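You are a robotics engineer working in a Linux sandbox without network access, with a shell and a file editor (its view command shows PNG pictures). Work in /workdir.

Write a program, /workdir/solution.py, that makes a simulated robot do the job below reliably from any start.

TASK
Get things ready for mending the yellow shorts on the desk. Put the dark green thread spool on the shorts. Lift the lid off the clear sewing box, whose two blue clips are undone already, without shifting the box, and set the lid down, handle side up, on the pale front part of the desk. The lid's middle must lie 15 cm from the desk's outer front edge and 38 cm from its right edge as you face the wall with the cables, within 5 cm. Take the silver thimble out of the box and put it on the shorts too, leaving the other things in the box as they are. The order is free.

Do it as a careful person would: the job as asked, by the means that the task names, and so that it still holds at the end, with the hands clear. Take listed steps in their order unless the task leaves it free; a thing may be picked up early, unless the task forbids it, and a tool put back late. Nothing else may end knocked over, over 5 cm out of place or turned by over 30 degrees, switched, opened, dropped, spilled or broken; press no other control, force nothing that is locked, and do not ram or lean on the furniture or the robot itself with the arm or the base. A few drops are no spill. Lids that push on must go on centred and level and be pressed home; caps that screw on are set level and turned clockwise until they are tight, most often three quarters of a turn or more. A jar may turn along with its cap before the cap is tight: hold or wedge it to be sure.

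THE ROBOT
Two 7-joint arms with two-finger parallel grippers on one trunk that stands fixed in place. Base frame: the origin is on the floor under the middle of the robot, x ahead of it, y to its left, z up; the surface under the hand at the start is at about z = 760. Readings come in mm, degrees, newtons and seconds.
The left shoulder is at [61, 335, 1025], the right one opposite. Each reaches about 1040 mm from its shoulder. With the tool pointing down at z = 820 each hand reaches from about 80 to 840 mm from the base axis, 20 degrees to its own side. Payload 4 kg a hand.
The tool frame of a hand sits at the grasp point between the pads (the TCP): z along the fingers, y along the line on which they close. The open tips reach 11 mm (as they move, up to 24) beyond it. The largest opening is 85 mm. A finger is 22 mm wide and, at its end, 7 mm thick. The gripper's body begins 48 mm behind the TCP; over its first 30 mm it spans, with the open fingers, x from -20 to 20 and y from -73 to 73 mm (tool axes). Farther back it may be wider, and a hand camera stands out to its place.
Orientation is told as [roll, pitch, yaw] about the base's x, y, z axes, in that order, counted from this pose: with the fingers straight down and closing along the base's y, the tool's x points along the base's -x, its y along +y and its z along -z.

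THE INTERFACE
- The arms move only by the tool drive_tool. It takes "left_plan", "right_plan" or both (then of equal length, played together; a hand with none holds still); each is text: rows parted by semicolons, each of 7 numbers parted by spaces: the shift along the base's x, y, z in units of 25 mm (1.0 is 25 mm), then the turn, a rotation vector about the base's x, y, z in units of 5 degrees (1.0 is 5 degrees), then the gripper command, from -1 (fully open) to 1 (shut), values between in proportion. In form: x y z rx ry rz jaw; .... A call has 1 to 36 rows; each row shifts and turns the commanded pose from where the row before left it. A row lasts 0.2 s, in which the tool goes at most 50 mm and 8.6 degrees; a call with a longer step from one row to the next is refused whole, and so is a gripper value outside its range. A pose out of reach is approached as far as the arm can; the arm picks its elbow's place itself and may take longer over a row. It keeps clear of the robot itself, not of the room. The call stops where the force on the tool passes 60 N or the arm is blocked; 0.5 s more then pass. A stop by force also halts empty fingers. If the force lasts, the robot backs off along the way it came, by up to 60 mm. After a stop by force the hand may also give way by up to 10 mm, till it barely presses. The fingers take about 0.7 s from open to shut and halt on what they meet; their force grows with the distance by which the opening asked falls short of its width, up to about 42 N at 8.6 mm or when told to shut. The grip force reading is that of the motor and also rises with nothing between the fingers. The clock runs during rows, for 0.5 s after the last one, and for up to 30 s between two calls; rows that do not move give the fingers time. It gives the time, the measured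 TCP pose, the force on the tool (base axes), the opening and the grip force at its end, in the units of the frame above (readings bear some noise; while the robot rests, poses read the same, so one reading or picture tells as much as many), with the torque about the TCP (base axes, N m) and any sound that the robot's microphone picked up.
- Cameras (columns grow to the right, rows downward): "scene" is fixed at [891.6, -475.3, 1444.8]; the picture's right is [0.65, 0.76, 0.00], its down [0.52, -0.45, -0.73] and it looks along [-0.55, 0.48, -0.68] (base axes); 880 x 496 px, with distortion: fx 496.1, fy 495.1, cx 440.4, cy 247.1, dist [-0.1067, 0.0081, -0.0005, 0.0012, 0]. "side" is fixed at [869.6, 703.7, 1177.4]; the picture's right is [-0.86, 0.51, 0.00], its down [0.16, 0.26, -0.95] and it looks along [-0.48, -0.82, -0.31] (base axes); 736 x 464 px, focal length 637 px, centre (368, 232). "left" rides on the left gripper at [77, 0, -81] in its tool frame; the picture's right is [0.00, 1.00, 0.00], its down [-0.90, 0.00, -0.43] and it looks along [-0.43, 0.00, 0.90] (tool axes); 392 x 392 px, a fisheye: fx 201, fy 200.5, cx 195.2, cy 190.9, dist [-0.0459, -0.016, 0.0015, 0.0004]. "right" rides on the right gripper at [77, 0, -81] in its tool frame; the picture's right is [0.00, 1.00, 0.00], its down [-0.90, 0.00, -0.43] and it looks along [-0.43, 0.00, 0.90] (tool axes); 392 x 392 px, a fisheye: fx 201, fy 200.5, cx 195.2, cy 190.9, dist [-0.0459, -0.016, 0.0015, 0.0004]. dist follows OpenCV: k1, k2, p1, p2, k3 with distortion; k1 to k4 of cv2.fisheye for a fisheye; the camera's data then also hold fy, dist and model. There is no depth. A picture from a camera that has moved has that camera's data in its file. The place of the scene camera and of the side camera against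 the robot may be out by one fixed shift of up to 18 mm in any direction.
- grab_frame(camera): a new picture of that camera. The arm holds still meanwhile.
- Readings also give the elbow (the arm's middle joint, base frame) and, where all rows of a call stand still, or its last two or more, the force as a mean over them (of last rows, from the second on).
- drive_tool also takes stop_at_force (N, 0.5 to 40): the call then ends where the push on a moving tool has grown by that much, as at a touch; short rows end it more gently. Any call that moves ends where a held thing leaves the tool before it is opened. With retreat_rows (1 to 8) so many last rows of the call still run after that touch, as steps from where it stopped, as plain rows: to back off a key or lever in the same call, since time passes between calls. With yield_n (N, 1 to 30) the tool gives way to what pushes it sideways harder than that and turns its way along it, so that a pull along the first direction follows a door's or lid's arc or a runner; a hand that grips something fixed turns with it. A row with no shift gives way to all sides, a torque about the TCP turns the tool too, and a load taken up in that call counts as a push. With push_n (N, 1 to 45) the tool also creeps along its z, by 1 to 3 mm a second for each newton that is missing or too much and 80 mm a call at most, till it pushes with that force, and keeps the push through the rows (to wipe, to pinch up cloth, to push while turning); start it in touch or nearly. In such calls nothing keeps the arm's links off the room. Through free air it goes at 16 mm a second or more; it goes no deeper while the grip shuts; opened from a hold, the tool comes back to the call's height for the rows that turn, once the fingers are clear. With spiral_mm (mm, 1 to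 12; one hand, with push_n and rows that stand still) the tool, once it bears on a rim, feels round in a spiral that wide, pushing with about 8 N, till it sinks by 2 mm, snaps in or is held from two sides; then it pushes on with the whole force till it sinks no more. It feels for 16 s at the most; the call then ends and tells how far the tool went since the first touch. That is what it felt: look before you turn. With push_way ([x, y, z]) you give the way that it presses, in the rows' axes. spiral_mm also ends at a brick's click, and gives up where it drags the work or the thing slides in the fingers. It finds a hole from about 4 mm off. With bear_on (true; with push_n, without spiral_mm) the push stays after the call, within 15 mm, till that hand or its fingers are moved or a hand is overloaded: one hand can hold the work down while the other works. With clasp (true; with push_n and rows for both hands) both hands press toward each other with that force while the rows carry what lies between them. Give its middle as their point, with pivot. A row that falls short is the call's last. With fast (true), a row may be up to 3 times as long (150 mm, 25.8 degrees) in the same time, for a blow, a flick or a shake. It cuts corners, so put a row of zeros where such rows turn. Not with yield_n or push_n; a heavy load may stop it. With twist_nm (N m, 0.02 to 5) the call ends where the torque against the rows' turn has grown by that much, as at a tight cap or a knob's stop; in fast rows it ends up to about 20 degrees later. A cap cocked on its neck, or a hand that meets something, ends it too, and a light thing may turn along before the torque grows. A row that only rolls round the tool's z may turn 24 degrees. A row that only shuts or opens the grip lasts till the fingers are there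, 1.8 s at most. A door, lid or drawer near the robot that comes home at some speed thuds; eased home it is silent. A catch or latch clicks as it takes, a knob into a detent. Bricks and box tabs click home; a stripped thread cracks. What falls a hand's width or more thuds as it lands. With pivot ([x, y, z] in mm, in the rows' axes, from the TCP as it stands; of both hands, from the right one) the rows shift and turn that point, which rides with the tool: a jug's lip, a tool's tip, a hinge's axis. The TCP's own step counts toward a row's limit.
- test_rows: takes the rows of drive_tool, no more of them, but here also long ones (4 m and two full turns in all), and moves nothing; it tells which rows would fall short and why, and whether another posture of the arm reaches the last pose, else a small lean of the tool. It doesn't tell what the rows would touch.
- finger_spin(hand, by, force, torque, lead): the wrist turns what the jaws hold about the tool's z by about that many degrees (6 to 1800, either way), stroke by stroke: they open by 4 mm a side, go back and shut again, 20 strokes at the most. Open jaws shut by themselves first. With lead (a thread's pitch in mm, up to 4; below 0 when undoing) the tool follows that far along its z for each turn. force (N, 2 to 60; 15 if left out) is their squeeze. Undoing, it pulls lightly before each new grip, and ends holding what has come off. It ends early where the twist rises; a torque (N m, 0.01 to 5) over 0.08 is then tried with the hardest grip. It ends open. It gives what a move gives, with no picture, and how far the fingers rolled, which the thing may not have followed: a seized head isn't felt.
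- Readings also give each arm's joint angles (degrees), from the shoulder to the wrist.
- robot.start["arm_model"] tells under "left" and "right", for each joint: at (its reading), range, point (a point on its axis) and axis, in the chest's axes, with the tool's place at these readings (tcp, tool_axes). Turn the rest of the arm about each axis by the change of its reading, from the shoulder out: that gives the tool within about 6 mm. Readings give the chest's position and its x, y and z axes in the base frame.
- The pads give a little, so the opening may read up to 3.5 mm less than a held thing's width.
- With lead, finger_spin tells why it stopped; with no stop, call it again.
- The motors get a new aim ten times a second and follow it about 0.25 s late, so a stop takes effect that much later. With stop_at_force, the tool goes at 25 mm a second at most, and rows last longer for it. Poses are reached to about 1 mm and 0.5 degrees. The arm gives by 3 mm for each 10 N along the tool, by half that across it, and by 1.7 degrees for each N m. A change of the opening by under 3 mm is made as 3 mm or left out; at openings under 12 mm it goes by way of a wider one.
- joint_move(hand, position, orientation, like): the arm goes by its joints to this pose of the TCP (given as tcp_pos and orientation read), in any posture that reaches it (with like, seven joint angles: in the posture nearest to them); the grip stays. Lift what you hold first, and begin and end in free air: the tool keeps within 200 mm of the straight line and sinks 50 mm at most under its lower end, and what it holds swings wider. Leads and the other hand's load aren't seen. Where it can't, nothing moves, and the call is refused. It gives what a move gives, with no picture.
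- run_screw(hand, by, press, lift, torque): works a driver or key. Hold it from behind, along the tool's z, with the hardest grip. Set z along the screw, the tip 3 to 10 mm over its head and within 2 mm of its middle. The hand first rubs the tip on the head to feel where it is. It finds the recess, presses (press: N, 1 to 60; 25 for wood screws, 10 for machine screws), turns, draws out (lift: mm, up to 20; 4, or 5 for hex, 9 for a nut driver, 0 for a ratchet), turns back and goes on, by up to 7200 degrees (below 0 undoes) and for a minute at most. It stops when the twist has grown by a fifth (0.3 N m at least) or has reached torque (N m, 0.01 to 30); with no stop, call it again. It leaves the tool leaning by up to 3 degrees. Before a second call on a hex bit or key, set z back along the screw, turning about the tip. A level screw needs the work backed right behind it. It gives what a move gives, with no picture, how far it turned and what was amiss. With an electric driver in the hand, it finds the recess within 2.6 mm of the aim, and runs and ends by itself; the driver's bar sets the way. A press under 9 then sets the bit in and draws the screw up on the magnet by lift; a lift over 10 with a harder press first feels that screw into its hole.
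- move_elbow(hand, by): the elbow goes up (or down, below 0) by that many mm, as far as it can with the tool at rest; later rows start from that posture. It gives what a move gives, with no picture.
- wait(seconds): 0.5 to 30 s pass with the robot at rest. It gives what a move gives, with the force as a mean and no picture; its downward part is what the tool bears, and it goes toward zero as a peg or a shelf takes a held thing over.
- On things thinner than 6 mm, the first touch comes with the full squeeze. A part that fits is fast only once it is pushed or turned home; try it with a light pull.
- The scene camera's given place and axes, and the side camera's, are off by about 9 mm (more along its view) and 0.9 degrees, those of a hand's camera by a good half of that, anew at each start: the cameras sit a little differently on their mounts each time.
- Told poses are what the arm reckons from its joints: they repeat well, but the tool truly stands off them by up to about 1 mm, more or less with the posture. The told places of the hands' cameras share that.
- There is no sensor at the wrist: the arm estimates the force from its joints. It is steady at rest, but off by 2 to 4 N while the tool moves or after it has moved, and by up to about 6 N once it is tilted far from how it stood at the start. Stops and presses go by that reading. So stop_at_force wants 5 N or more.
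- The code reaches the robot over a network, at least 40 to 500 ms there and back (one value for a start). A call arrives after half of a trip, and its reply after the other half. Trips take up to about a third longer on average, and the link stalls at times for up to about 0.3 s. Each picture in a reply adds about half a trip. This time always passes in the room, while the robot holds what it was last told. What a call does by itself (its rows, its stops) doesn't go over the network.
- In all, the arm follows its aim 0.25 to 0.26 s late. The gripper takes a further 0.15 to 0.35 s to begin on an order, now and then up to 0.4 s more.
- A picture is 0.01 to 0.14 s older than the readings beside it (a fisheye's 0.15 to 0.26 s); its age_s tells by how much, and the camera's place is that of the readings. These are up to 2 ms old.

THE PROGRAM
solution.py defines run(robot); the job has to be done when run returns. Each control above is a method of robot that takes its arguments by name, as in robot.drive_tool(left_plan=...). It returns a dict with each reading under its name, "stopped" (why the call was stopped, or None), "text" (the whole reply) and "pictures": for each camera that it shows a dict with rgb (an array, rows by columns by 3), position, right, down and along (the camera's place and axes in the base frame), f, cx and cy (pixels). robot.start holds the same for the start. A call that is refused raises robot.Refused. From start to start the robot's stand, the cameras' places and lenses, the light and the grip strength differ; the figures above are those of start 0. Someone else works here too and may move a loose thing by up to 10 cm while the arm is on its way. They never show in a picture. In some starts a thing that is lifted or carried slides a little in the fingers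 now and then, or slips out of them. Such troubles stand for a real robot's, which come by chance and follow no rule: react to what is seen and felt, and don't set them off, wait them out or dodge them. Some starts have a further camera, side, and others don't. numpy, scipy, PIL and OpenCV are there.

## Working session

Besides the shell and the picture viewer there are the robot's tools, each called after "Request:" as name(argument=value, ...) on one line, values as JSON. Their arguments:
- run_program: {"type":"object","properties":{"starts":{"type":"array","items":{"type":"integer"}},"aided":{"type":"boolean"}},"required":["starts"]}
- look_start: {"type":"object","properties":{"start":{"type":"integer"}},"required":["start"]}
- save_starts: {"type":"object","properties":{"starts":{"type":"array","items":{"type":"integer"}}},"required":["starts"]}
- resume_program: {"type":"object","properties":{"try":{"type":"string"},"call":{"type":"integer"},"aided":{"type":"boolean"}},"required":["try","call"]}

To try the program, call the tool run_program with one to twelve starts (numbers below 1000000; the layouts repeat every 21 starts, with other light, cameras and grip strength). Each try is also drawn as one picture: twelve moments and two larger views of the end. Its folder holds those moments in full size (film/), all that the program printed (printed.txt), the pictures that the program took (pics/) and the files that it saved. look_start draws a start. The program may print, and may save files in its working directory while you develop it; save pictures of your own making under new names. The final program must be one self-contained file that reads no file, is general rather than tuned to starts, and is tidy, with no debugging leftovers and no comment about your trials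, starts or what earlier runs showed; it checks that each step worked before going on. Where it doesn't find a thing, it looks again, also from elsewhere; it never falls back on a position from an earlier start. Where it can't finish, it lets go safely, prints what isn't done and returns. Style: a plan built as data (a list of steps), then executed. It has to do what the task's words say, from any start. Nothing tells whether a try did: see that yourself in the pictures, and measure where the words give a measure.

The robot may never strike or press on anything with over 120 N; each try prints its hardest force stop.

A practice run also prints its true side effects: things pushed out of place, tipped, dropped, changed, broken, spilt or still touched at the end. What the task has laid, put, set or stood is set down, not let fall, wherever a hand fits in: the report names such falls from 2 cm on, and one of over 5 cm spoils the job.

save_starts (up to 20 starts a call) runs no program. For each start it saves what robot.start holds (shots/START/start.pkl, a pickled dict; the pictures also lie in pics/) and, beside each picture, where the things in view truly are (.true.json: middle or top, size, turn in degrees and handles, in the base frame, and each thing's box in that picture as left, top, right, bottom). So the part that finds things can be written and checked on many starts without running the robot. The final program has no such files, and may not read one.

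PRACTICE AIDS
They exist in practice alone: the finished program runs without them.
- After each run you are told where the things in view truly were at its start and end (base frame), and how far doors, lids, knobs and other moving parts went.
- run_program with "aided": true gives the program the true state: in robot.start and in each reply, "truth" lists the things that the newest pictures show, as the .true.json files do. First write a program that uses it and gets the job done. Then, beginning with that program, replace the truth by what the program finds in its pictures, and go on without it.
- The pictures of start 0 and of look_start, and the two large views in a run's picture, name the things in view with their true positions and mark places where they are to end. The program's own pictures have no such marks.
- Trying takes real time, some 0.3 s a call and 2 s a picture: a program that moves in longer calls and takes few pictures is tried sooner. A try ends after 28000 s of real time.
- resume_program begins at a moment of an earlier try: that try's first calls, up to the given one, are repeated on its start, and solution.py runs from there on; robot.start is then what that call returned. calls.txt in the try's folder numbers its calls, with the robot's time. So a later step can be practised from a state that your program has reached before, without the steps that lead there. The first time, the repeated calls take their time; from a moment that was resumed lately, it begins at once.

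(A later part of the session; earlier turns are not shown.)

```bash
cd /workdir; cat > tab.py <<'E'
import json,pickle,sys
for s in range(40):
    st=pickle.load(open(f'shots/{s}/start.pkl','rb'))
    th={}
    allt=[]
    for c in ['scene','left','right','side']:
        try: t=json.load(open(f'shots/{s}/pics/000_{c}.true.json'))['things']
        except: continue
        for x in t:
            k=(x['name'],tuple(x.get('centre',x.get('top'))))
            th[k]=x
    print('---',s,list(st['pictures']),st['left_tcp_pos'],st['right_tcp_pos'],st['pictures']['scene']['position'])
    if s>=22: names=['desk top','sewing box']
    else: names=None
    for k,x in sorted(th.items()):
        if names and k[0] not in names: continue
        if 'latch' in k[0] or 'thread' ==k[0][-6:]: continue
        print('   ',k[0],k[1],x.get('size',''),x.get('yaw',''),x.get('tilt',''),x.get('foot_top_z',''),x.get('now',''),x.get('top_z',''))
E
python3 tab.py
```

```text
--- 0 ['scene', 'right', 'left', 'side'] [435.2, 147.9, 1117.5] [403.1, -221.8, 1091.2] [ 891.6 -475.3 1444.8]
    desk top (648.0, 74.0, 760.0) [1244.0, 885.0] -90.0    
    marking chalk (409.0, 144.0, 767.0) [37.0, 33.0, 6.0] 20.0 0 [764.0, 770.0]  
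    needle case lid (345.0, 95.0, 778.0) [76.0, 76.0, 3.0] 0.0 0 [776.0, 779.0]  
    pair of shorts (617.0, 54.0, 766.0)      782.0
    sewing box (370.0, 150.0, 802.0) [170.0, 240.0, 85.0] 0.0 0 [760.0, 845.0]  
    sewing box handle (370.0, 178.0, 853.0)     -0.0 
    sewing box lid (370.0, 150.0, 847.0) [174.0, 243.0, 20.0] 0.0 0 [837.0, 857.0]  
    thimble (418.0, 80.0, 775.0) [19.0, 18.0, 22.0] 0.0 0 [764.0, 786.0]  
    thread spool (344.0, 216.0, 773.0) [19.0, 19.0, 58.0] 0.0 90 [763.0, 784.0]  
    thread spool (372.0, 216.0, 773.0) [19.0, 19.0, 58.0] 0.0 90 [763.0, 784.0]  
    thread spool (400.0, 216.0, 773.0) [19.0, 19.0, 58.0] 0.0 90 [763.0, 784.0]  
    thread spool (428.0, 216.0, 773.0) [19.0, 19.0, 58.0] 0.0 90 [763.0, 784.0]  
    thread spool (753.0, -118.0, 772.0) [25.0, 25.0, 58.0] -16.0 90 [758.0, 787.0]  
--- 1 ['scene', 'right', 'left', 'side'] [398.3, 229.5, 1127.6] [426.9, -170.9, 1115.8] [ 576.2 -610.  1435.2]
    desk top (798.0, 124.0, 760.0) [1244.0, 885.0] -90.0    
    marking chalk (559.0, 194.0, 767.0) [37.0, 33.0, 6.0] 20.0 0 [764.0, 770.0]  
    needle case (495.0, 145.0, 770.0) [74.0, 73.0, 12.0] 0.0 0 [764.0, 776.0]  
    needle case lid (495.0, 145.0, 778.0) [76.0, 76.0, 3.0] 0.0 0 [776.0, 779.0]  
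    pair of shorts (767.0, 104.0, 766.0)      782.0
    sewing box (520.0, 200.0, 802.0) [170.0, 240.0, 85.0] 0.0 0 [760.0, 845.0]  
    sewing box handle (520.0, 228.0, 853.0)     -0.0 
    sewing box lid (520.0, 200.0, 847.0) [174.0, 243.0, 20.0] 0.0 0 [837.0, 857.0]  
    thimble (568.0, 130.0, 775.0) [19.0, 18.0, 22.0] 0.0 0 [764.0, 786.0]  
    thread spool (466.0, 266.0, 773.0) [19.0, 19.0, 58.0] 0.0 90 [763.0, 784.0]  
    thread spool (494.0, 266.0, 773.0) [19.0, 19.0, 58.0] 0.0 90 [763.0, 784.0]  
    thread spool (522.0, 266.0, 773.0) [19.0, 19.0, 58.0] 0.0 90 [763.0, 784.0]  
    thread spool (550.0, 266.0, 773.0) [19.0, 19.0, 58.0] 0.0 90 [763.0, 784.0]  
    thread spool (903.0, -68.0, 772.0) [25.0, 25.0, 58.0] -16.0 90 [758.0, 787.0]  
--- 2 ['scene', 'right', 'left', 'side'] [426.0, 173.4, 1072.8] [500.9, -210.5, 1040.8] [1072.3   80.1 1634.3]
    desk top (798.0, 74.0, 760.0) [1244.0, 885.0] -90.0    
    marking chalk (559.0, 144.0, 767.0) [37.0, 33.0, 6.0] 20.0 0 [764.0, 770.0]  
    needle case (495.0, 95.0, 770.0) [74.0, 73.0, 12.0] 0.0 0 [764.0, 776.0]  
    needle case lid (495.0, 95.0, 778.0) [76.0, 76.0, 3.0] 0.0 0 [776.0, 779.0]  
    pair of shorts (767.0, 54.0, 766.0)      782.0
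    sewing box (520.0, 150.0, 802.0) [170.0, 240.0, 85.0] 0.0 0 [760.0, 845.0]  
    sewing box handle (520.0, 178.0, 853.0)     -0.0 
    sewing box lid (520.0, 150.0, 847.0) [174.0, 243.0, 20.0] 0.0 0 [837.0, 857.0]  
    thimble (568.0, 80.0, 775.0) [19.0, 18.0, 22.0] 0.0 0 [764.0, 786.0]  
    thread spool (466.0, 216.0, 773.0) [19.0, 19.0, 58.0] 0.0 90 [763.0, 784.0]  
    thread spool (494.0, 216.0, 773.0) [19.0, 19.0, 58.0] 0.0 90 [763.0, 784.0]  
    thread spool (522.0, 216.0, 773.0) [19.0, 19.0, 58.0] 0.0 90 [763.0, 784.0]  
    thread spool (550.0, 216.0, 773.0) [19.0, 19.0, 58.0] 0.0 90 [763.0, 784.0]  
    thread spool (903.0, -118.0, 772.0) [25.0, 25.0, 58.0] -16.0 90 [758.0, 787.0]  
--- 3 ['scene', 'right', 'left', 'side'] [512.0, 362.0, 1080.3] [438.1, -140.0, 1044.4] [ 795.1  781.5 1394.6]
    desk top (748.0, 174.0, 760.0) [1244.0, 885.0] -90.0    
    marking chalk (509.0, 244.0, 767.0) [37.0, 33.0, 6.0] 20.0 0 [764.0, 770.0]  
    pair of shorts (717.0, 154.0, 766.0)      782.0
    sewing box (470.0, 250.0, 802.0) [170.0, 240.0, 85.0] 0.0 0 [760.0, 845.0]  
    sewing box handle (470.0, 278.0, 853.0)     -0.0 
    sewing box lid (470.0, 250.0, 847.0) [174.0, 243.0, 20.0] 0.0 0 [837.0, 857.0]  
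    thimble (518.0, 180.0, 775.0) [19.0, 18.0, 22.0] 0.0 0 [764.0, 786.0]  
    thread spool (416.0, 316.0, 773.0) [19.0, 19.0, 58.0] 0.0 90 [763.0, 784.0]  
    thread spool (444.0, 316.0, 773.0) [19.0, 19.0, 58.0] 0.0 90 [763.0, 784.0]  
    thread spool (472.0, 316.0, 773.0) [19.0, 19.0, 58.0] 0.0 90 [763.0, 784.0]  
    thread spool (500.0, 316.0, 773.0) [19.0, 19.0, 58.0] 0.0 90 [763.0, 784.0]  
    thread spool (528.0, 316.0, 773.0) [19.0, 19.0, 58.0] 0.0 90 [763.0, 784.0]  
    thread spool (853.0, -18.0, 772.0) [25.0, 25.0, 58.0] -16.0 90 [758.0, 787.0]  
    wrist strap (626.0, -230.0, 762.0)      762.0
--- 4 ['scene', 'right', 'left', 'side'] [422.9, 181.2, 1073.3] [423.3, -180.9, 1075.0] [ 946.7  420.1 1586.5]
    desk top (748.0, 74.0, 760.0) [1244.0, 885.0] -90.0    
    needle case (445.0, 95.0, 770.0) [74.0, 73.0, 12.0] 0.0 0 [764.0, 776.0]  
    needle case lid (445.0, 95.0, 778.0) [76.0, 76.0, 3.0] 0.0 0 [776.0, 779.0]  
    pair of shorts (717.0, 54.0, 766.0)      782.0
    sewing box (470.0, 150.0, 802.0) [170.0, 240.0, 85.0] 0.0 0 [760.0, 845.0]  
    sewing box handle (470.0, 178.0, 853.0)     -0.0 
    sewing box lid (470.0, 150.0, 847.0) [174.0, 243.0, 20.0] 0.0 0 [837.0, 857.0]  
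    thimble (518.0, 80.0, 775.0) [19.0, 18.0, 22.0] 0.0 0 [764.0, 786.0]  
    thread spool (416.0, 216.0, 773.0) [19.0, 19.0, 58.0] 0.0 90 [763.0, 784.0]  
    thread spool (444.0, 216.0, 773.0) [19.0, 19.0, 58.0] 0.0 90 [763.0, 784.0]  
    thread spool (472.0, 216.0, 773.0) [19.0, 19.0, 58.0] 0.0 90 [763.0, 784.0]  
    thread spool (500.0, 216.0, 773.0) [19.0, 19.0, 58.0] 0.0 90 [763.0, 784.0]  
    thread spool (528.0, 216.0, 773.0) [19.0, 19.0, 58.0] 0.0 90 [763.0, 784.0]  
    thread spool (853.0, -118.0, 772.0) [25.0, 25.0, 58.0] -16.0 90 [758.0, 787.0]  
--- 5 ['scene', 'right', 'left', 'side'] [485.3, 243.9, 1026.6] [442.2, -126.0, 1097.2] [ 707.5 -411.4 1578.6]
    desk top (648.0, 124.0, 760.0) [1244.0, 885.0] -90.0    
    marking chalk (409.0, 194.0, 767.0) [37.0, 33.0, 6.0] 20.0 0 [764.0, 770.0]  
    needle case lid (345.0, 145.0, 778.0) [76.0, 76.0, 3.0] 0.0 0 [776.0, 779.0]  
    pair of shorts (617.0, 104.0, 766.0)      782.0
    sewing box (370.0, 200.0, 802.0) [170.0, 240.0, 85.0] 0.0 0 [760.0, 845.0]  
    sewing box handle (370.0, 228.0, 853.0)     -0.0 
    sewing box lid (370.0, 200.0, 847.0) [174.0, 243.0, 20.0] 0.0 0 [837.0, 857.0]  
    thimble (418.0, 130.0, 775.0) [19.0, 18.0, 22.0] 0.0 0 [764.0, 786.0]  
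    thread spool (316.0, 266.0, 773.0) [19.0, 19.0, 58.0] 0.0 90 [763.0, 784.0]  
    thread spool (344.0, 266.0, 773.0) [19.0, 19.0, 58.0] 0.0 90 [763.0, 784.0]  
    thread spool (372.0, 266.0, 773.0) [19.0, 19.0, 58.0] 0.0 90 [763.0, 784.0]  
    thread spool (400.0, 266.0, 773.0) [19.0, 19.0, 58.0] 0.0 90 [763.0, 784.0]  
    thread spool (428.0, 266.0, 773.0) [19.0, 19.0, 58.0] 0.0 90 [763.0, 784.0]  
    thread spool (753.0, -68.0, 772.0) [25.0, 25.0, 58.0] -16.0 90 [758.0, 787.0]  
--- 6 ['scene', 'right', 'left', 'side'] [426.9, 171.7, 1124.7] [507.3, -194.5, 1034.5] [ 922.2  421.  1563.4]
    charging cable plug (625.0, -348.0, 763.0) [11.0, 6.0, 30.0] -54.0 90 [760.0, 766.0]  
    desk top (698.0, 74.0, 760.0) [1244.0, 885.0] -90.0    
    needle case lid (395.0, 95.0, 778.0) [76.0, 76.0, 3.0] 0.0 0 [776.0, 779.0]  
    pair of shorts (667.0, 54.0, 766.0)      782.0
    sewing box (420.0, 150.0, 802.0) [170.0, 240.0, 85.0] 0.0 0 [760.0, 845.0]  
    sewing box handle (420.0, 178.0, 853.0)     -0.0 
    sewing box lid (420.0, 150.0, 847.0) [174.0, 243.0, 20.0] 0.0 0 [837.0, 857.0]  
    thimble (468.0, 80.0, 775.0) [19.0, 18.0, 22.0] 0.0 0 [764.0, 786.0]  
    thread spool (394.0, 216.0, 773.0) [19.0, 19.0, 58.0] 0.0 90 [763.0, 784.0]  
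    thread spool (422.0, 216.0, 773.0) [19.0, 19.0, 58.0] 0.0 90 [763.0, 784.0]  
    thread spool (450.0, 216.0, 773.0) [19.0, 19.0, 58.0] 0.0 90 [763.0, 784.0]  
    thread spool (803.0, -118.0, 772.0) [25.0, 25.0, 58.0] -16.0 90 [758.0, 787.0]  
    wrist strap (576.0, -330.0, 762.0)      762.0
--- 7 ['scene', 'right', 'left', 'side'] [514.7, 174.2, 1045.5] [484.2, -245.7, 1037.8] [ 282.7  665.1 1449.6]
    charging cable plug (575.0, -348.0, 763.0) [11.0, 6.0, 30.0] -54.0 90 [760.0, 766.0]  
    desk top (648.0, 74.0, 760.0) [1244.0, 885.0] -90.0    
    marking chalk (409.0, 144.0, 767.0) [37.0, 33.0, 6.0] 20.0 0 [764.0, 770.0]  
    pair of shorts (617.0, 54.0, 766.0)      782.0
    sewing box (370.0, 150.0, 802.0) [170.0, 240.0, 85.0] 0.0 0 [760.0, 845.0]  
    sewing box handle (370.0, 178.0, 853.0)     -0.0 
    sewing box lid (370.0, 150.0, 847.0) [174.0, 243.0, 20.0] 0.0 0 [837.0, 857.0]  
    thimble (418.0, 80.0, 775.0) [19.0, 18.0, 22.0] 0.0 0 [764.0, 786.0]  
    thread spool (372.0, 216.0, 773.0) [19.0, 19.0, 58.0] 0.0 90 [763.0, 784.0]  
    thread spool (400.0, 216.0, 773.0) [19.0, 19.0, 58.0] 0.0 90 [763.0, 784.0]  
    thread spool (428.0, 216.0, 773.0) [19.0, 19.0, 58.0] 0.0 90 [763.0, 784.0]  
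    thread spool (753.0, -118.0, 772.0) [25.0, 25.0, 58.0] -16.0 90 [758.0, 787.0]  
    wrist strap (526.0, -330.0, 762.0)      762.0
--- 8 ['scene', 'right', 'left', 'side'] [404.7, 218.7, 1119.6] [447.2, -106.4, 1077.3] [ 904.1 -523.5 1439.4]
    desk top (798.0, 124.0, 760.0) [1244.0, 885.0] -90.0    
    marking chalk (559.0, 194.0, 767.0) [37.0, 33.0, 6.0] 20.0 0 [764.0, 770.0]  
    needle case (495.0, 145.0, 770.0) [74.0, 73.0, 12.0] 0.0 0 [764.0, 776.0]  
    needle case lid (495.0, 145.0, 778.0) [76.0, 76.0, 3.0] 0.0 0 [776.0, 779.0]  
    pair of shorts (767.0, 104.0, 766.0)      782.0
    sewing box (520.0, 200.0, 802.0) [170.0, 240.0, 85.0] 0.0 0 [760.0, 845.0]  
    sewing box handle (520.0, 228.0, 853.0)     -0.0 
    sewing box lid (520.0, 200.0, 847.0) [174.0, 243.0, 20.0] 0.0 0 [837.0, 857.0]  
    thimble (568.0, 130.0, 775.0) [19.0, 18.0, 22.0] 0.0 0 [764.0, 786.0]  
    thread spool (466.0, 266.0, 773.0) [19.0, 19.0, 58.0] 0.0 90 [763.0, 784.0]  
    thread spool (494.0, 266.0, 773.0) [19.0, 19.0, 58.0] 0.0 90 [763.0, 784.0]  
    thread spool (522.0, 266.0, 773.0) [19.0, 19.0, 58.0] 0.0 90 [763.0, 784.0]  
    thread spool (550.0, 266.0, 773.0) [19.0, 19.0, 58.0] 0.0 90 [763.0, 784.0]  
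    thread spool (903.0, -68.0, 772.0) [25.0, 25.0, 58.0] -16.0 90 [758.0, 787.0]  
--- 9 ['scene', 'right', 'left', 'side'] [433.9, 151.9, 1104.0] [476.5, -261.4, 1044.9] [1096.6 -499.  1366.5]
    desk top (798.0, 74.0, 760.0) [1244.0, 885.0] -90.0    
    needle case (495.0, 95.0, 770.0) [74.0, 73.0, 12.0] 0.0 0 [764.0, 776.0]  
    needle case lid (495.0, 95.0, 778.0) [76.0, 76.0, 3.0] 0.0 0 [776.0, 779.0]  
    pair of shorts (767.0, 54.0, 766.0)      782.0
    sewing box (520.0, 150.0, 802.0) [170.0, 240.0, 85.0] 0.0 0 [760.0, 845.0]  
    sewing box handle (520.0, 178.0, 853.0)     -0.0 
    sewing box lid (520.0, 150.0, 847.0) [174.0, 243.0, 20.0] 0.0 0 [837.0, 857.0]  
    thimble (568.0, 80.0, 775.0) [19.0, 18.0, 22.0] 0.0 0 [764.0, 786.0]  
    thread spool (466.0, 216.0, 773.0) [19.0, 19.0, 58.0] 0.0 90 [763.0, 784.0]  
    thread spool (494.0, 216.0, 773.0) [19.0, 19.0, 58.0] 0.0 90 [763.0, 784.0]  
    thread spool (522.0, 216.0, 773.0) [19.0, 19.0, 58.0] 0.0 90 [763.0, 784.0]  
    thread spool (550.0, 216.0, 773.0) [19.0, 19.0, 58.0] 0.0 90 [763.0, 784.0]  
    thread spool (903.0, -118.0, 772.0) [25.0, 25.0, 58.0] -16.0 90 [758.0, 787.0]  
    wrist strap (676.0, -330.0, 762.0)      762.0
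--- 10 ['scene', 'right', 'left', 'side'] [489.0, 319.9, 1081.8] [442.3, -126.1, 1096.0] [1001.6  570.9 1495. ]
    desk top (748.0, 174.0, 760.0) [1244.0, 885.0] -90.0    
    marking chalk (509.0, 244.0, 767.0) [37.0, 33.0, 6.0] 20.0 0 [764.0, 770.0]  
    needle case lid (445.0, 195.0, 778.0) [76.0, 76.0, 3.0] 0.0 0 [776.0, 779.0]  
    pair of shorts (717.0, 154.0, 766.0)      782.0
    sewing box (470.0, 250.0, 802.0) [170.0, 240.0, 85.0] 0.0 0 [760.0, 845.0]  
    sewing box handle (470.0, 278.0, 853.0)     -0.0 
    sewing box lid (470.0, 250.0, 847.0) [174.0, 243.0, 20.0] 0.0 0 [837.0, 857.0]  
    thimble (518.0, 180.0, 775.0) [19.0, 18.0, 22.0] 0.0 0 [764.0, 786.0]  
    thread spool (416.0, 316.0, 773.0) [19.0, 19.0, 58.0] 0.0 90 [763.0, 784.0]  
    thread spool (444.0, 316.0, 773.0) [19.0, 19.0, 58.0] 0.0 90 [763.0, 784.0]  
    thread spool (472.0, 316.0, 773.0) [19.0, 19.0, 58.0] 0.0 90 [763.0, 784.0]  
    thread spool (500.0, 316.0, 773.0) [19.0, 19.0, 58.0] 0.0 90 [763.0, 784.0]  
    thread spool (528.0, 316.0, 773.0) [19.0, 19.0, 58.0] 0.0 90 [763.0, 784.0]  
    thread spool (853.0, -18.0, 772.0) [25.0, 25.0, 58.0] -16.0 90 [758.0, 787.0]  
--- 11 ['scene', 'right', 'left', 'side'] [487.2, 240.8, 1070.1] [418.0, -192.0, 1116.3] [ 554.5 -675.  1402.6]
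    desk top (747.0, 74.0, 760.0) [1244.0, 885.0] -90.0    
    marking chalk (509.0, 144.0, 767.0) [37.0, 33.0, 6.0] 20.0 0 [764.0, 770.0]  
    needle case (445.0, 95.0, 770.0) [74.0, 73.0, 12.0] 0.0 0 [764.0, 776.0]  
    needle case lid (445.0, 95.0, 778.0) [76.0, 76.0, 3.0] 0.0 0 [776.0, 779.0]  
    pair of shorts (717.0, 54.0, 766.0)      782.0
    sewing box (470.0, 150.0, 802.0) [170.0, 240.0, 85.0] 0.0 0 [760.0, 845.0]  
    sewing box handle (470.0, 178.0, 853.0)     -0.0 
    sewing box lid (470.0, 150.0, 847.0) [174.0, 243.0, 20.0] 0.0 0 [837.0, 857.0]  
    thimble (518.0, 80.0, 775.0) [19.0, 18.0, 22.0] 0.0 0 [764.0, 786.0]  
    thread spool (415.0, 216.0, 773.0) [19.0, 19.0, 58.0] 0.0 90 [763.0, 784.0]  
    thread spool (443.0, 216.0, 773.0) [19.0, 19.0, 58.0] 0.0 90 [763.0, 784.0]  
    thread spool (471.0, 216.0, 773.0) [19.0, 19.0, 58.0] 0.0 90 [763.0, 784.0]  
    thread spool (499.0, 216.0, 773.0) [19.0, 19.0, 58.0] 0.0 90 [763.0, 784.0]  
    thread spool (527.0, 216.0, 773.0) [19.0, 19.0, 58.0] 0.0 90 [763.0, 784.0]  
    thread spool (853.0, -118.0, 772.0) [25.0, 25.0, 58.0] -16.0 90 [758.0, 787.0]  
--- 12 ['scene', 'right', 'left', 'side'] [462.6, 284.6, 1058.9] [431.9, -157.0, 1099.5] [ 636.9  784.  1365.7]
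    desk top (648.0, 124.0, 760.0) [1244.0, 885.0] -90.0    
    marking chalk (409.0, 194.0, 767.0) [37.0, 33.0, 6.0] 20.0 0 [764.0, 770.0]  
    needle case lid (345.0, 145.0, 778.0) [76.0, 76.0, 3.0] 0.0 0 [776.0, 779.0]  
    pair of shorts (617.0, 104.0, 766.0)      782.0
    sewing box (370.0, 200.0, 802.0) [170.0, 240.0, 85.0] 0.0 0 [760.0, 845.0]  
    sewing box handle (370.0, 228.0, 853.0)     -0.0 
    sewing box lid (370.0, 200.0, 847.0) [174.0, 243.0, 20.0] 0.0 0 [837.0, 857.0]  
    thimble (418.0, 130.0, 775.0) [19.0, 18.0, 22.0] 0.0 0 [764.0, 786.0]  
    thread spool (316.0, 266.0, 773.0) [19.0, 19.0, 58.0] 0.0 90 [763.0, 784.0]  
    thread spool (344.0, 266.0, 773.0) [19.0, 19.0, 58.0] 0.0 90 [763.0, 784.0]  
    thread spool (372.0, 266.0, 773.0) [19.0, 19.0, 58.0] 0.0 90 [763.0, 784.0]  
    thread spool (400.0, 266.0, 773.0) [19.0, 19.0, 58.0] 0.0 90 [763.0, 784.0]  
    thread spool (428.0, 266.0, 773.0) [19.0, 19.0, 58.0] 0.0 90 [763.0, 784.0]  
    thread spool (753.0, -68.0, 772.0) [25.0, 25.0, 58.0] -16.0 90 [758.0, 787.0]  
--- 13 ['scene', 'right', 'left', 'side'] [427.8, 167.9, 1092.8] [409.4, -209.9, 1121.3] [ 955.7 -531.1 1362.2]
    desk top (698.0, 74.0, 760.0) [1244.0, 885.0] -90.0    
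    marking chalk (459.0, 144.0, 767.0) [37.0, 33.0, 6.0] 20.0 0 [764.0, 770.0]  
    needle case lid (395.0, 95.0, 778.0) [76.0, 76.0, 3.0] 0.0 0 [776.0, 779.0]  
    pair of shorts (667.0, 54.0, 766.0)      782.0
    sewing box (420.0, 150.0, 802.0) [170.0, 240.0, 85.0] 0.0 0 [760.0, 845.0]  
    sewing box handle (420.0, 178.0, 853.0)     -0.0 
    sewing box lid (420.0, 150.0, 847.0) [174.0, 243.0, 20.0] 0.0 0 [837.0, 857.0]  
    thimble (468.0, 80.0, 775.0) [19.0, 18.0, 22.0] 0.0 0 [764.0, 786.0]  
    thread spool (366.0, 216.0, 773.0) [19.0, 19.0, 58.0] 0.0 90 [763.0, 784.0]  
    thread spool (394.0, 216.0, 773.0) [19.0, 19.0, 58.0] 0.0 90 [763.0, 784.0]  
    thread spool (422.0, 216.0, 773.0) [19.0, 19.0, 58.0] 0.0 90 [763.0, 784.0]  
    thread spool (450.0, 216.0, 773.0) [19.0, 19.0, 58.0] 0.0 90 [763.0, 784.0]  
    thread spool (478.0, 216.0, 773.0) [19.0, 19.0, 58.0] 0.0 90 [763.0, 784.0]  
    thread spool (803.0, -118.0, 772.0) [25.0, 25.0, 58.0] -16.0 90 [758.0, 787.0]  
--- 14 ['scene', 'right', 'left', 'side'] [410.1, 208.0, 1127.2] [501.2, -210.0, 1060.7] [ 557.5  642.1 1529.2]
    desk top (797.0, 74.0, 760.0) [1244.0, 885.0] -90.0    
    needle case lid (495.0, 95.0, 778.0) [76.0, 76.0, 3.0] 0.0 0 [776.0, 779.0]  
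    pair of shorts (767.0, 54.0, 766.0)      782.0
    sewing box (520.0, 150.0, 802.0) [170.0, 240.0, 85.0] 0.0 0 [760.0, 845.0]  
    sewing box handle (520.0, 178.0, 853.0)     -0.0 
    sewing box lid (520.0, 150.0, 847.0) [174.0, 243.0, 20.0] 0.0 0 [837.0, 857.0]  
    thimble (568.0, 80.0, 775.0) [19.0, 18.0, 22.0] 0.0 0 [764.0, 786.0]  
    thread spool (465.0, 216.0, 773.0) [19.0, 19.0, 58.0] 0.0 90 [763.0, 784.0]  
    thread spool (493.0, 216.0, 773.0) [19.0, 19.0, 58.0] 0.0 90 [763.0, 784.0]  
    thread spool (521.0, 216.0, 773.0) [19.0, 19.0, 58.0] 0.0 90 [763.0, 784.0]  
    thread spool (549.0, 216.0, 773.0) [19.0, 19.0, 58.0] 0.0 90 [763.0, 784.0]  
    thread spool (903.0, -118.0, 772.0) [25.0, 25.0, 58.0] -16.0 90 [758.0, 787.0]  
    wrist strap (676.0, -330.0, 762.0)      762.0
--- 15 ['scene', 'right', 'left', 'side'] [469.9, 273.3, 1038.2] [452.0, -597.9, 1080.8] [1038.3  143.3 1699. ]
    desk top (748.0, 174.0, 760.0) [1244.0, 885.0] -90.0    
    marking chalk (509.0, 244.0, 767.0) [37.0, 33.0, 6.0] 20.0 0 [764.0, 770.0]  
    needle case lid (445.0, 195.0, 778.0) [76.0, 76.0, 3.0] 0.0 0 [776.0, 779.0]  
    pair of shorts (717.0, 154.0, 766.0)      782.0
    sewing box (470.0, 250.0, 802.0) [170.0, 240.0, 85.0] 0.0 0 [760.0, 845.0]  
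    sewing box handle (470.0, 278.0, 853.0)     -0.0 
    sewing box lid (470.0, 250.0, 847.0) [174.0, 243.0, 20.0] 0.0 0 [837.0, 857.0]  
    thimble (518.0, 180.0, 775.0) [19.0, 18.0, 22.0] 0.0 0 [764.0, 786.0]  
    thread spool (416.0, 316.0, 773.0) [19.0, 19.0, 58.0] 0.0 90 [763.0, 784.0]  
    thread spool (444.0, 316.0, 773.0) [19.0, 19.0, 58.0] 0.0 90 [763.0, 784.0]  
    thread spool (472.0, 316.0, 773.0) [19.0, 19.0, 58.0] 0.0 90 [763.0, 784.0]  
    thread spool (500.0, 316.0, 773.0) [19.0, 19.0, 58.0] 0.0 90 [763.0, 784.0]  
    thread spool (528.0, 316.0, 773.0) [19.0, 19.0, 58.0] 0.0 90 [763.0, 784.0]  
    thread spool (853.0, -18.0, 772.0) [25.0, 25.0, 58.0] -16.0 90 [758.0, 787.0]  
--- 16 ['scene', 'right', 'left', 'side'] [438.7, 136.6, 1110.9] [477.8, -259.1, 1038.9] [ 675.   638.4 1472.5]
    desk top (748.0, 74.0, 760.0) [1244.0, 885.0] -90.0    
    needle case (445.0, 95.0, 770.0) [74.0, 73.0, 12.0] 0.0 0 [764.0, 776.0]  
    needle case lid (445.0, 95.0, 778.0) [76.0, 76.0, 3.0] 0.0 0 [776.0, 779.0]  
    pair of shorts (717.0, 54.0, 766.0)      782.0
    sewing box (470.0, 150.0, 802.0) [170.0, 240.0, 85.0] 0.0 0 [760.0, 845.0]  
    sewing box handle (470.0, 178.0, 853.0)     -0.0 
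    sewing box lid (470.0, 150.0, 847.0) [174.0, 243.0, 20.0] 0.0 0 [837.0, 857.0]  
    thimble (518.0, 80.0, 775.0) [19.0, 18.0, 22.0] 0.0 0 [764.0, 786.0]  
    thread spool (416.0, 216.0, 773.0) [19.0, 19.0, 58.0] 0.0 90 [763.0, 784.0]  
    thread spool (444.0, 216.0, 773.0) [19.0, 19.0, 58.0] 0.0 90 [763.0, 784.0]  
    thread spool (472.0, 216.0, 773.0) [19.0, 19.0, 58.0] 0.0 90 [763.0, 784.0]  
    thread spool (853.0, -118.0, 772.0) [25.0, 25.0, 58.0] -16.0 90 [758.0, 787.0]  
    wrist strap (626.0, -330.0, 762.0)      762.0
--- 17 ['scene', 'right', 'left', 'side'] [411.2, 205.3, 1124.2] [431.7, -158.3, 1081.2] [ 743.5  596.7 1539.7]
    desk top (648.0, 124.0, 760.0) [1244.0, 885.0] -90.0    
    marking chalk (409.0, 194.0, 767.0) [37.0, 33.0, 6.0] 20.0 0 [764.0, 770.0]  
    needle case lid (345.0, 145.0, 778.0) [76.0, 76.0, 3.0] 0.0 0 [776.0, 779.0]  
    pair of shorts (617.0, 104.0, 766.0)      782.0
    sewing box (370.0, 200.0, 802.0) [170.0, 240.0, 85.0] 0.0 0 [760.0, 845.0]  
    sewing box handle (370.0, 228.0, 853.0)     -0.0 
    sewing box lid (370.0, 200.0, 847.0) [174.0, 243.0, 20.0] 0.0 0 [837.0, 857.0]  
    thimble (418.0, 130.0, 775.0) [19.0, 18.0, 22.0] 0.0 0 [764.0, 786.0]  
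    thread spool (372.0, 266.0, 773.0) [19.0, 19.0, 58.0] 0.0 90 [763.0, 784.0]  
    thread spool (400.0, 266.0, 773.0) [19.0, 19.0, 58.0] 0.0 90 [763.0, 784.0]  
    thread spool (428.0, 266.0, 773.0) [19.0, 19.0, 58.0] 0.0 90 [763.0, 784.0]  
    thread spool (753.0, -68.0, 772.0) [25.0, 25.0, 58.0] -16.0 90 [758.0, 787.0]  
    wrist strap (526.0, -280.0, 762.0)      762.0
--- 18 ['scene', 'right', 'left', 'side'] [433.5, 154.1, 1084.3] [404.3, -218.2, 1114.3] [1020.8  205.2 1570.9]
    desk top (698.0, 74.0, 760.0) [1244.0, 885.0] -90.0    
    marking chalk (459.0, 144.0, 767.0) [37.0, 33.0, 6.0] 20.0 0 [764.0, 770.0]  
    needle case lid (395.0, 95.0, 778.0) [76.0, 76.0, 3.0] 0.0 0 [776.0, 779.0]  
    pair of shorts (667.0, 54.0, 766.0)      782.0
    sewing box (420.0, 150.0, 802.0) [170.0, 240.0, 85.0] 0.0 0 [760.0, 845.0]  
    sewing box handle (420.0, 178.0, 853.0)     -0.0 
    sewing box lid (420.0, 150.0, 847.0) [174.0, 243.0, 20.0] 0.0 0 [837.0, 857.0]  
    thimble (468.0, 80.0, 775.0) [19.0, 18.0, 22.0] 0.0 0 [764.0, 786.0]  
    thread spool (366.0, 216.0, 773.0) [19.0, 19.0, 58.0] 0.0 90 [763.0, 784.0]  
    thread spool (394.0, 216.0, 773.0) [19.0, 19.0, 58.0] 0.0 90 [763.0, 784.0]  
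    thread spool (422.0, 216.0, 773.0) [19.0, 19.0, 58.0] 0.0 90 [763.0, 784.0]  
    thread spool (450.0, 216.0, 773.0) [19.0, 19.0, 58.0] 0.0 90 [763.0, 784.0]  
    thread spool (478.0, 216.0, 773.0) [19.0, 19.0, 58.0] 0.0 90 [763.0, 784.0]  
    thread spool (803.0, -118.0, 772.0) [25.0, 25.0, 58.0] -16.0 90 [758.0, 787.0]  
--- 19 ['scene', 'right', 'left', 'side'] [480.9, 252.7, 1040.2] [334.5, -546.5, 1096.3] [ 618.1 -744.5 1549.3]
    desk top (648.0, 124.0, 760.0) [1244.0, 885.0] -90.0    
    marking chalk (409.0, 194.0, 767.0) [37.0, 33.0, 6.0] 20.0 0 [764.0, 770.0]  
    needle case lid (345.0, 145.0, 778.0) [76.0, 76.0, 3.0] 0.0 0 [776.0, 779.0]  
    pair of shorts (617.0, 104.0, 766.0)      782.0
    sewing box (370.0, 200.0, 802.0) [170.0, 240.0, 85.0] 0.0 0 [760.0, 845.0]  
    sewing box handle (370.0, 228.0, 853.0)     -0.0 
    sewing box lid (370.0, 200.0, 847.0) [174.0, 243.0, 20.0] 0.0 0 [837.0, 857.0]  
    thimble (418.0, 130.0, 775.0) [19.0, 18.0, 22.0] 0.0 0 [764.0, 786.0]  
    thread spool (316.0, 266.0, 773.0) [19.0, 19.0, 58.0] 0.0 90 [763.0, 784.0]  
    thread spool (344.0, 266.0, 773.0) [19.0, 19.0, 58.0] 0.0 90 [763.0, 784.0]  
    thread spool (372.0, 266.0, 773.0) [19.0, 19.0, 58.0] 0.0 90 [763.0, 784.0]  
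    thread spool (400.0, 266.0, 773.0) [19.0, 19.0, 58.0] 0.0 90 [763.0, 784.0]  
    thread spool (428.0, 266.0, 773.0) [19.0, 19.0, 58.0] 0.0 90 [763.0, 784.0]  
    thread spool (753.0, -68.0, 772.0) [25.0, 25.0, 58.0] -16.0 90 [758.0, 787.0]  
--- 20 ['scene', 'right', 'left', 'side'] [431.1, 158.4, 1108.4] [492.8, -230.5, 1034.5] [ 745.1  522.  1568.5]
    charging cable plug (625.0, -348.0, 763.0) [11.0, 6.0, 30.0] -54.0 90 [760.0, 766.0]  
    desk top (698.0, 74.0, 760.0) [1244.0, 885.0] -90.0    
    needle case lid (395.0, 95.0, 778.0) [76.0, 76.0, 3.0] 0.0 0 [776.0, 779.0]  
    pair of shorts (667.0, 54.0, 766.0)      782.0
    sewing box (420.0, 150.0, 802.0) [170.0, 240.0, 85.0] 0.0 0 [760.0, 845.0]  
    sewing box handle (420.0, 178.0, 853.0)     -0.0 
    sewing box lid (420.0, 150.0, 847.0) [174.0, 243.0, 20.0] 0.0 0 [837.0, 857.0]  
    thimble (468.0, 80.0, 775.0) [19.0, 18.0, 22.0] 0.0 0 [764.0, 786.0]  
    thread spool (394.0, 216.0, 773.0) [19.0, 19.0, 58.0] 0.0 90 [763.0, 784.0]  
    thread spool (422.0, 216.0, 773.0) [19.0, 19.0, 58.0] 0.0 90 [763.0, 784.0]  
    thread spool (450.0, 216.0, 773.0) [19.0, 19.0, 58.0] 0.0 90 [763.0, 784.0]  
    thread spool (803.0, -118.0, 772.0) [25.0, 25.0, 58.0] -16.0 90 [758.0, 787.0]  
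    wrist strap (576.0, -330.0, 762.0)      762.0
--- 21 ['scene', 'right', 'left', 'side'] [439.5, 135.0, 1097.9] [404.2, -219.7, 1107.4] [ 672.8  621.5 1492.1]
    desk top (647.0, 74.0, 760.0) [1244.0, 885.0] -90.0    
    marking chalk (409.0, 144.0, 767.0) [37.0, 33.0, 6.0] 20.0 0 [764.0, 770.0]  
    needle case (345.0, 95.0, 770.0) [74.0, 73.0, 12.0] 0.0 0 [764.0, 776.0]  
    needle case lid (345.0, 95.0, 778.0) [76.0, 76.0, 3.0] 0.0 0 [776.0, 779.0]  
    pair of shorts (617.0, 54.0, 766.0)      782.0
    sewing box (370.0, 150.0, 802.0) [170.0, 240.0, 85.0] 0.0 0 [760.0, 845.0]  
    sewing box handle (370.0, 178.0, 853.0)     -0.0 
    sewing box lid (370.0, 150.0, 847.0) [174.0, 243.0, 20.0] 0.0 0 [837.0, 857.0]  
    thimble (418.0, 80.0, 775.0) [19.0, 18.0, 22.0] 0.0 0 [764.0, 786.0]  
    thread spool (343.0, 216.0, 773.0) [19.0, 19.0, 58.0] 0.0 90 [763.0, 784.0]  
    thread spool (371.0, 216.0, 773.0) [19.0, 19.0, 58.0] 0.0 90 [763.0, 784.0]  
    thread spool (399.0, 216.0, 773.0) [19.0, 19.0, 58.0] 0.0 90 [763.0, 784.0]  
    thread spool (427.0, 216.0, 773.0) [19.0, 19.0, 58.0] 0.0 90 [763.0, 784.0]  
    thread spool (753.0, -118.0, 772.0) [25.0, 25.0, 58.0] -16.0 90 [758.0, 787.0]  
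--- 22 ['scene', 'right', 'left', 'side'] [511.7, 272.2, 1048.8] [444.3, -115.6, 1058.8] [ 738.7  647.1 1557.9]
    desk top (798.0, 124.0, 760.0) [1244.0, 885.0] -90.0    
    sewing box (520.0, 200.0, 802.0) [170.0, 240.0, 85.0] 0.0 0 [760.0, 845.0]  
--- 23 ['scene', 'right', 'left', 'side'] [494.1, 226.3, 1034.2] [407.0, -213.7, 1120.3] [ 851.2  629.9 1473.6]
    desk top (798.0, 74.0, 760.0) [1244.0, 885.0] -90.0    
    sewing box (520.0, 150.0, 802.0) [170.0, 240.0, 85.0] 0.0 0 [760.0, 845.0]  
--- 24 ['scene', 'right', 'left', 'side'] [466.6, 279.4, 1040.2] [452.7, -83.0, 1083.3] [1063.   308.  1584.9]
    desk top (748.0, 174.0, 760.0) [1244.0, 885.0] -90.0    
    sewing box (470.0, 250.0, 802.0) [170.0, 240.0, 85.0] 0.0 0 [760.0, 845.0]  
--- 25 ['scene', 'right', 'left', 'side'] [417.5, 193.8, 1117.0] [417.9, -191.7, 1128.0] [1067.3  404.6 1495.4]
    desk top (748.0, 74.0, 760.0) [1244.0, 885.0] -90.0    
    sewing box (470.0, 150.0, 802.0) [170.0, 240.0, 85.0] 0.0 0 [760.0, 845.0]  
--- 26 ['scene', 'right', 'left', 'side'] [463.0, 284.3, 1063.4] [441.8, -128.0, 1123.9] [ 873.6 -466.4 1417.2]
    desk top (647.0, 124.0, 760.0) [1244.0, 885.0] -90.0    
    sewing box (370.0, 200.0, 802.0) [170.0, 240.0, 85.0] 0.0 0 [760.0, 845.0]  
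--- 27 ['scene', 'right', 'left', 'side'] [406.9, 214.3, 1108.2] [432.0, -157.1, 1111.8] [ 289.9 -611.5 1454.2]
    desk top (698.0, 74.0, 760.0) [1244.0, 885.0] -90.0    
    sewing box (420.0, 150.0, 802.0) [170.0, 240.0, 85.0] 0.0 0 [760.0, 845.0]  
--- 28 ['scene', 'right', 'left', 'side'] [439.8, 134.8, 1117.2] [431.8, -158.4, 1070.2] [ 894.4 -856.3 1592.6]
    desk top (647.0, 74.0, 760.0) [1244.0, 885.0] -90.0    
    sewing box (370.0, 150.0, 802.0) [170.0, 240.0, 85.0] 0.0 0 [760.0, 845.0]  
--- 29 ['scene', 'right', 'left', 'side'] [411.2, 205.5, 1102.3] [433.4, -152.1, 1112.5] [ 928.5  686.5 1920.7]
    desk top (798.0, 124.0, 760.0) [1244.0, 885.0] -90.0    
    sewing box (520.0, 200.0, 802.0) [170.0, 240.0, 85.0] 0.0 0 [760.0, 845.0]  
--- 30 ['scene', 'right', 'left', 'side'] [428.1, 167.1, 1125.0] [423.2, -179.8, 1122.1] [ 837.1 -538.3 1512.9]
    desk top (798.0, 74.0, 760.0) [1244.0, 885.0] -90.0    
    sewing box (520.0, 150.0, 802.0) [170.0, 240.0, 85.0] 0.0 0 [760.0, 845.0]  
--- 31 ['scene', 'right', 'left', 'side'] [433.7, 328.2, 1094.5] [448.1, -104.2, 1056.8] [1049.2  241.8 1611.7]
    desk top (748.0, 174.0, 760.0) [1244.0, 885.0] -90.0    
    sewing box (470.0, 250.0, 802.0) [170.0, 240.0, 85.0] 0.0 0 [760.0, 845.0]  
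--- 32 ['scene', 'right', 'left', 'side'] [431.8, 158.7, 1069.1] [491.1, -232.0, 1069.5] [ 811.   534.5 1549.8]
    desk top (748.0, 74.0, 760.0) [1244.0, 885.0] -90.0    
    sewing box (470.0, 150.0, 802.0) [170.0, 240.0, 85.0] 0.0 0 [760.0, 845.0]  
--- 33 ['scene', 'right', 'left', 'side'] [468.7, 275.3, 1096.2] [426.8, -171.5, 1121.3] [-158.7  565.7 1859.5]
    desk top (648.0, 124.0, 760.0) [1244.0, 885.0] -90.0    
    sewing box (370.0, 200.0, 802.0) [170.0, 240.0, 85.0] 0.0 0 [760.0, 845.0]  
--- 34 ['scene', 'right', 'left', 'side'] [414.8, 198.0, 1112.3] [482.1, -251.4, 1066.2] [ 958.8  286.5 1576.8]
    desk top (698.0, 74.0, 760.0) [1244.0, 885.0] -90.0    
    sewing box (420.0, 150.0, 802.0) [170.0, 240.0, 85.0] 0.0 0 [760.0, 845.0]  
--- 35 ['scene', 'right', 'left', 'side'] [419.7, 188.7, 1094.8] [408.9, -211.3, 1108.5] [1011.9 -919.9 1527.6]
    desk top (798.0, 74.0, 760.0) [1244.0, 885.0] -90.0    
    sewing box (520.0, 150.0, 802.0) [170.0, 240.0, 85.0] 0.0 0 [760.0, 845.0]  
--- 36 ['scene', 'right', 'left', 'side'] [465.2, 281.0, 1093.0] [450.6, -89.1, 1092.0] [ 885.4 -423.1 1493.8]
    desk top (748.0, 174.0, 760.0) [1244.0, 885.0] -90.0    
    sewing box (470.0, 250.0, 802.0) [170.0, 240.0, 85.0] 0.0 0 [760.0, 845.0]  
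--- 37 ['scene', 'right', 'left', 'side'] [424.2, 175.7, 1106.2] [426.5, -172.1, 1068.0] [ 784.4  546.5 1583.9]
    desk top (747.0, 74.0, 760.0) [1244.0, 885.0] -90.0    
    sewing box (470.0, 150.0, 802.0) [170.0, 240.0, 85.0] 0.0 0 [760.0, 845.0]  
--- 38 ['scene', 'right', 'left', 'side'] [497.5, 218.7, 1058.8] [442.1, -127.5, 1048.0] [ 671.1 -403.1 1599.5]
    desk top (647.0, 124.0, 760.0) [1244.0, 885.0] -90.0    
    sewing box (370.0, 200.0, 802.0) [170.0, 240.0, 85.0] 0.0 0 [760.0, 845.0]  
--- 39 ['scene', 'right', 'left', 'side'] [428.0, 168.4, 1100.5] [497.2, -221.9, 1038.9] [1012.1  174.  1585.3]
    desk top (698.0, 74.0, 760.0) [1244.0, 885.0] -90.0    
    sewing box (420.0, 150.0, 802.0) [170.0, 240.0, 85.0] 0.0 0 [760.0, 845.0]  
```

```bash
cd /workdir; mkdir -p v; python3 -c "
import cv2,numpy as np
for k in range(2):
  ims=[cv2.imread(f'shots/{s}/pics/000_scene.png') for s in range(k*12,k*12+12)]
  ims=[cv2.putText(cv2.resize(i,(660,372),interpolation=cv2.INTER_AREA),str(k*12+n),(5,25),0,0.8,(0,255,0),2) for n,i in enumerate(ims)]
  cv2.imwrite(f'v/m{k}.png',np.vstack([np.hstack(ims[r*3:r*3+3]) for r in range(4)]))
"
```

```text
(no output)
```

View /workdir/v/m0.png

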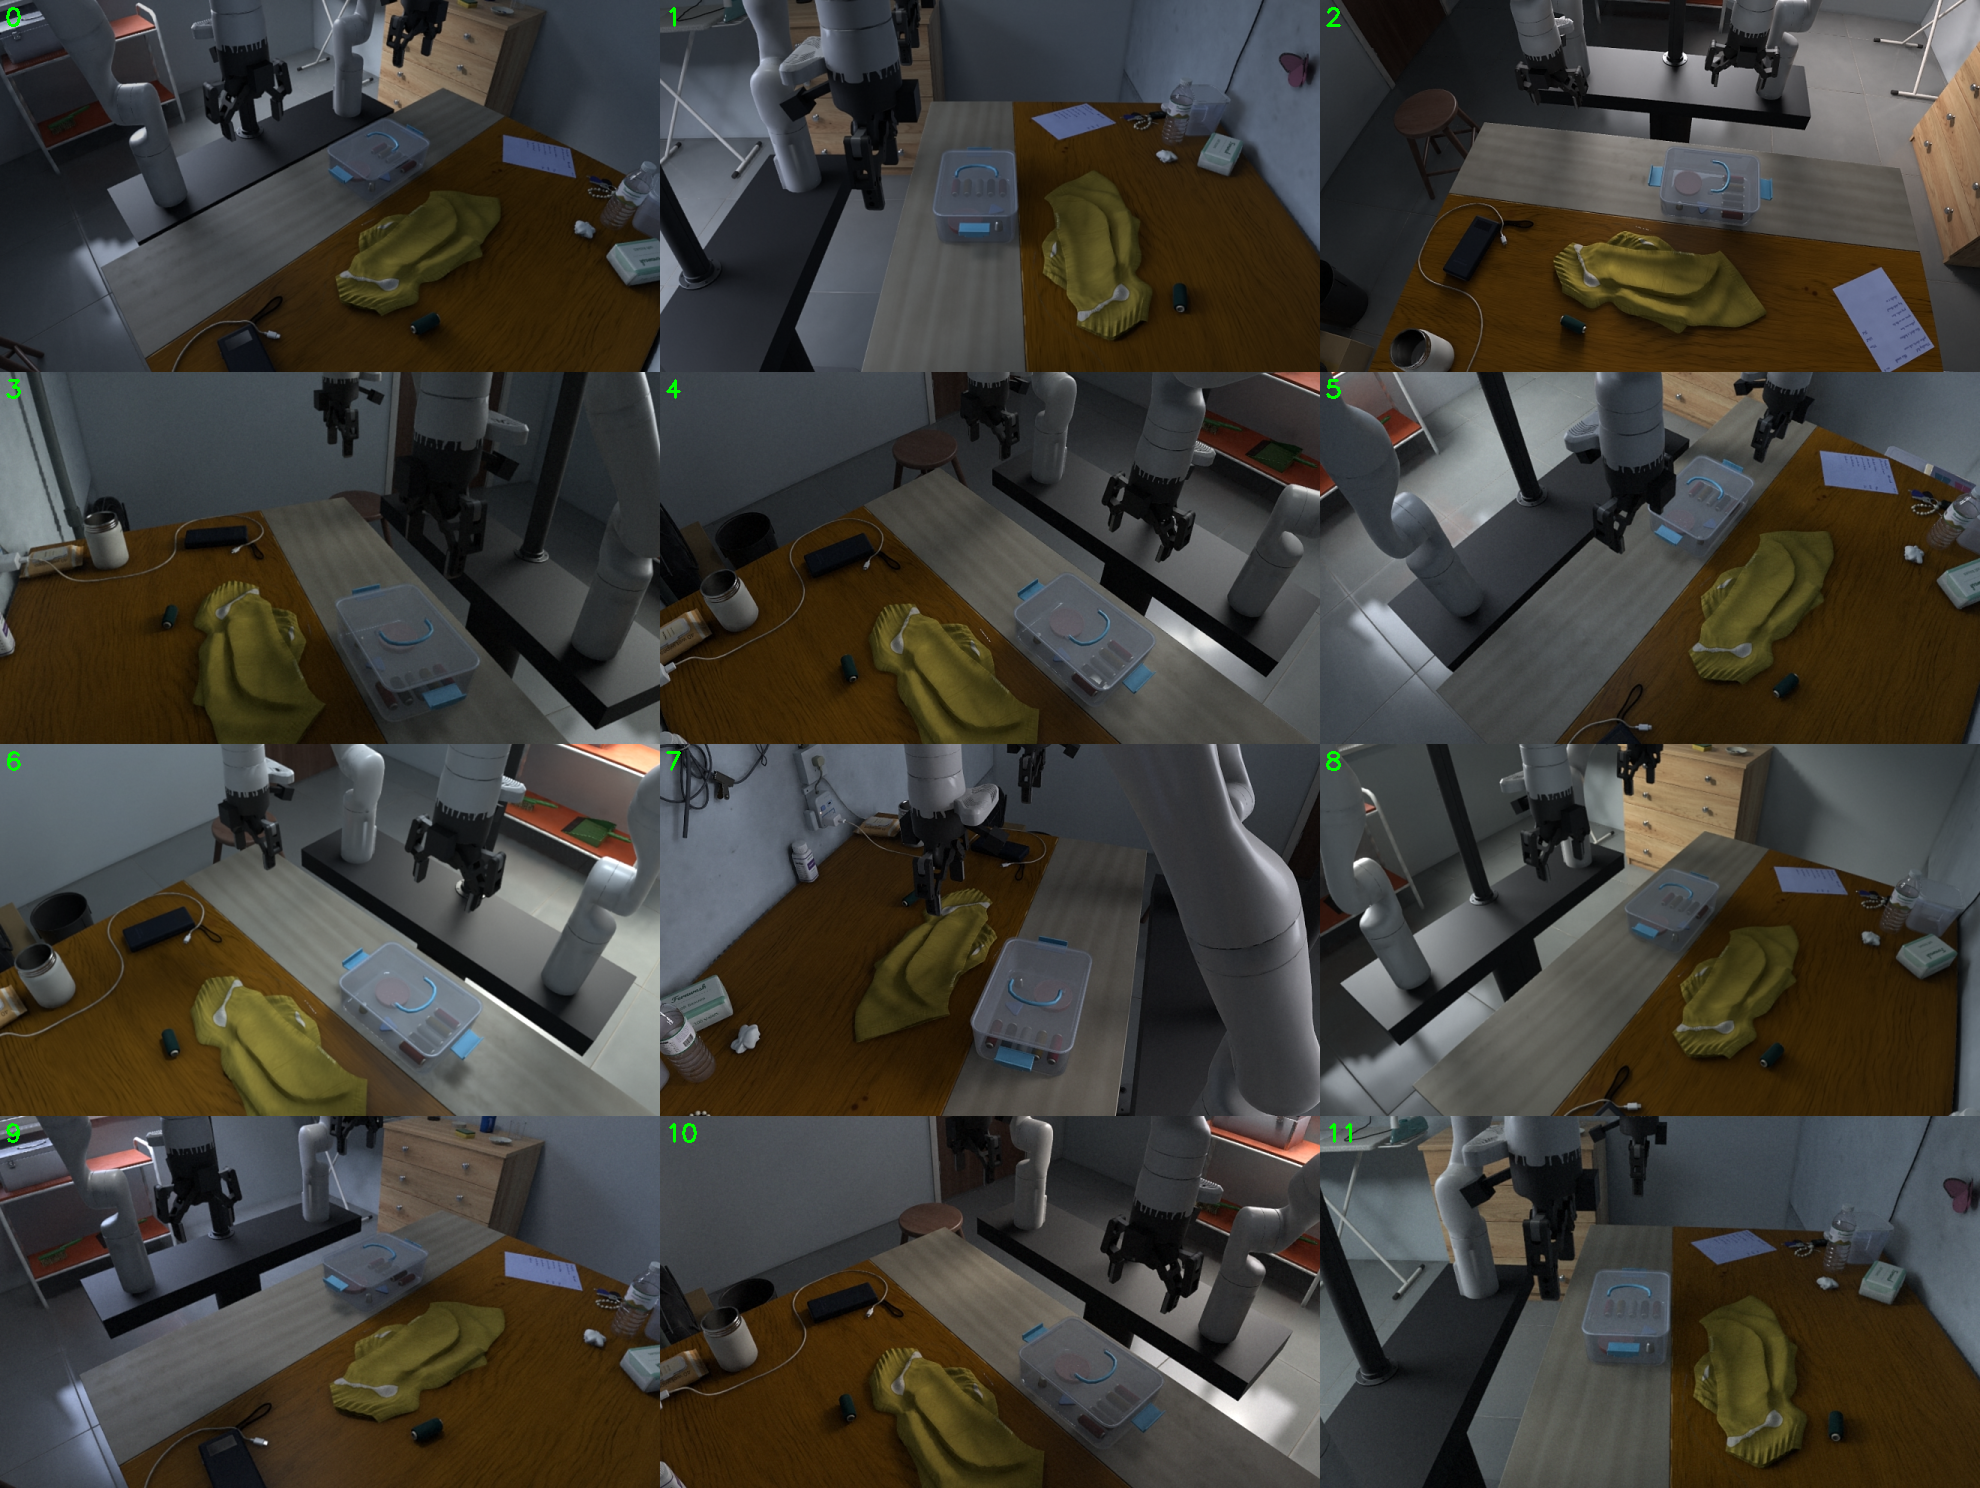

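```bash
cd /workdir; python3 -c "
import cv2,numpy as np,json
out=[]
for s,c in [(0,'side'),(7,'scene'),(3,'scene'),(2,'scene'),(5,'left'),(7,'left')]:
  im=cv2.imread(f'shots/{s}/pics/000_{c}.png')
  t=[x for x in json.load(open(f'shots/{s}/pics/000_{c}.true.json'))['things'] if x['name']=='sewing box'][0]['box']
  cx,cy=(t[0]+t[2])//2,(t[1]+t[3])//2; r=int(max(t[2]-t[0],t[3]-t[1])*0.65)
  M=np.array([[320/r,0,320-cx*320/r],[0,320/r,320-cy*320/r]])
  o=cv2.warpAffine(im,M,(640,640),flags=cv2.INTER_CUBIC)
  out.append(np.clip(o*1.7,0,255).astype(np.uint8))
cv2.imwrite('v/a.png',np.vstack([np.hstack(out[:3]),np.hstack(out[3:])]))
"
```

```text
(no output)
```

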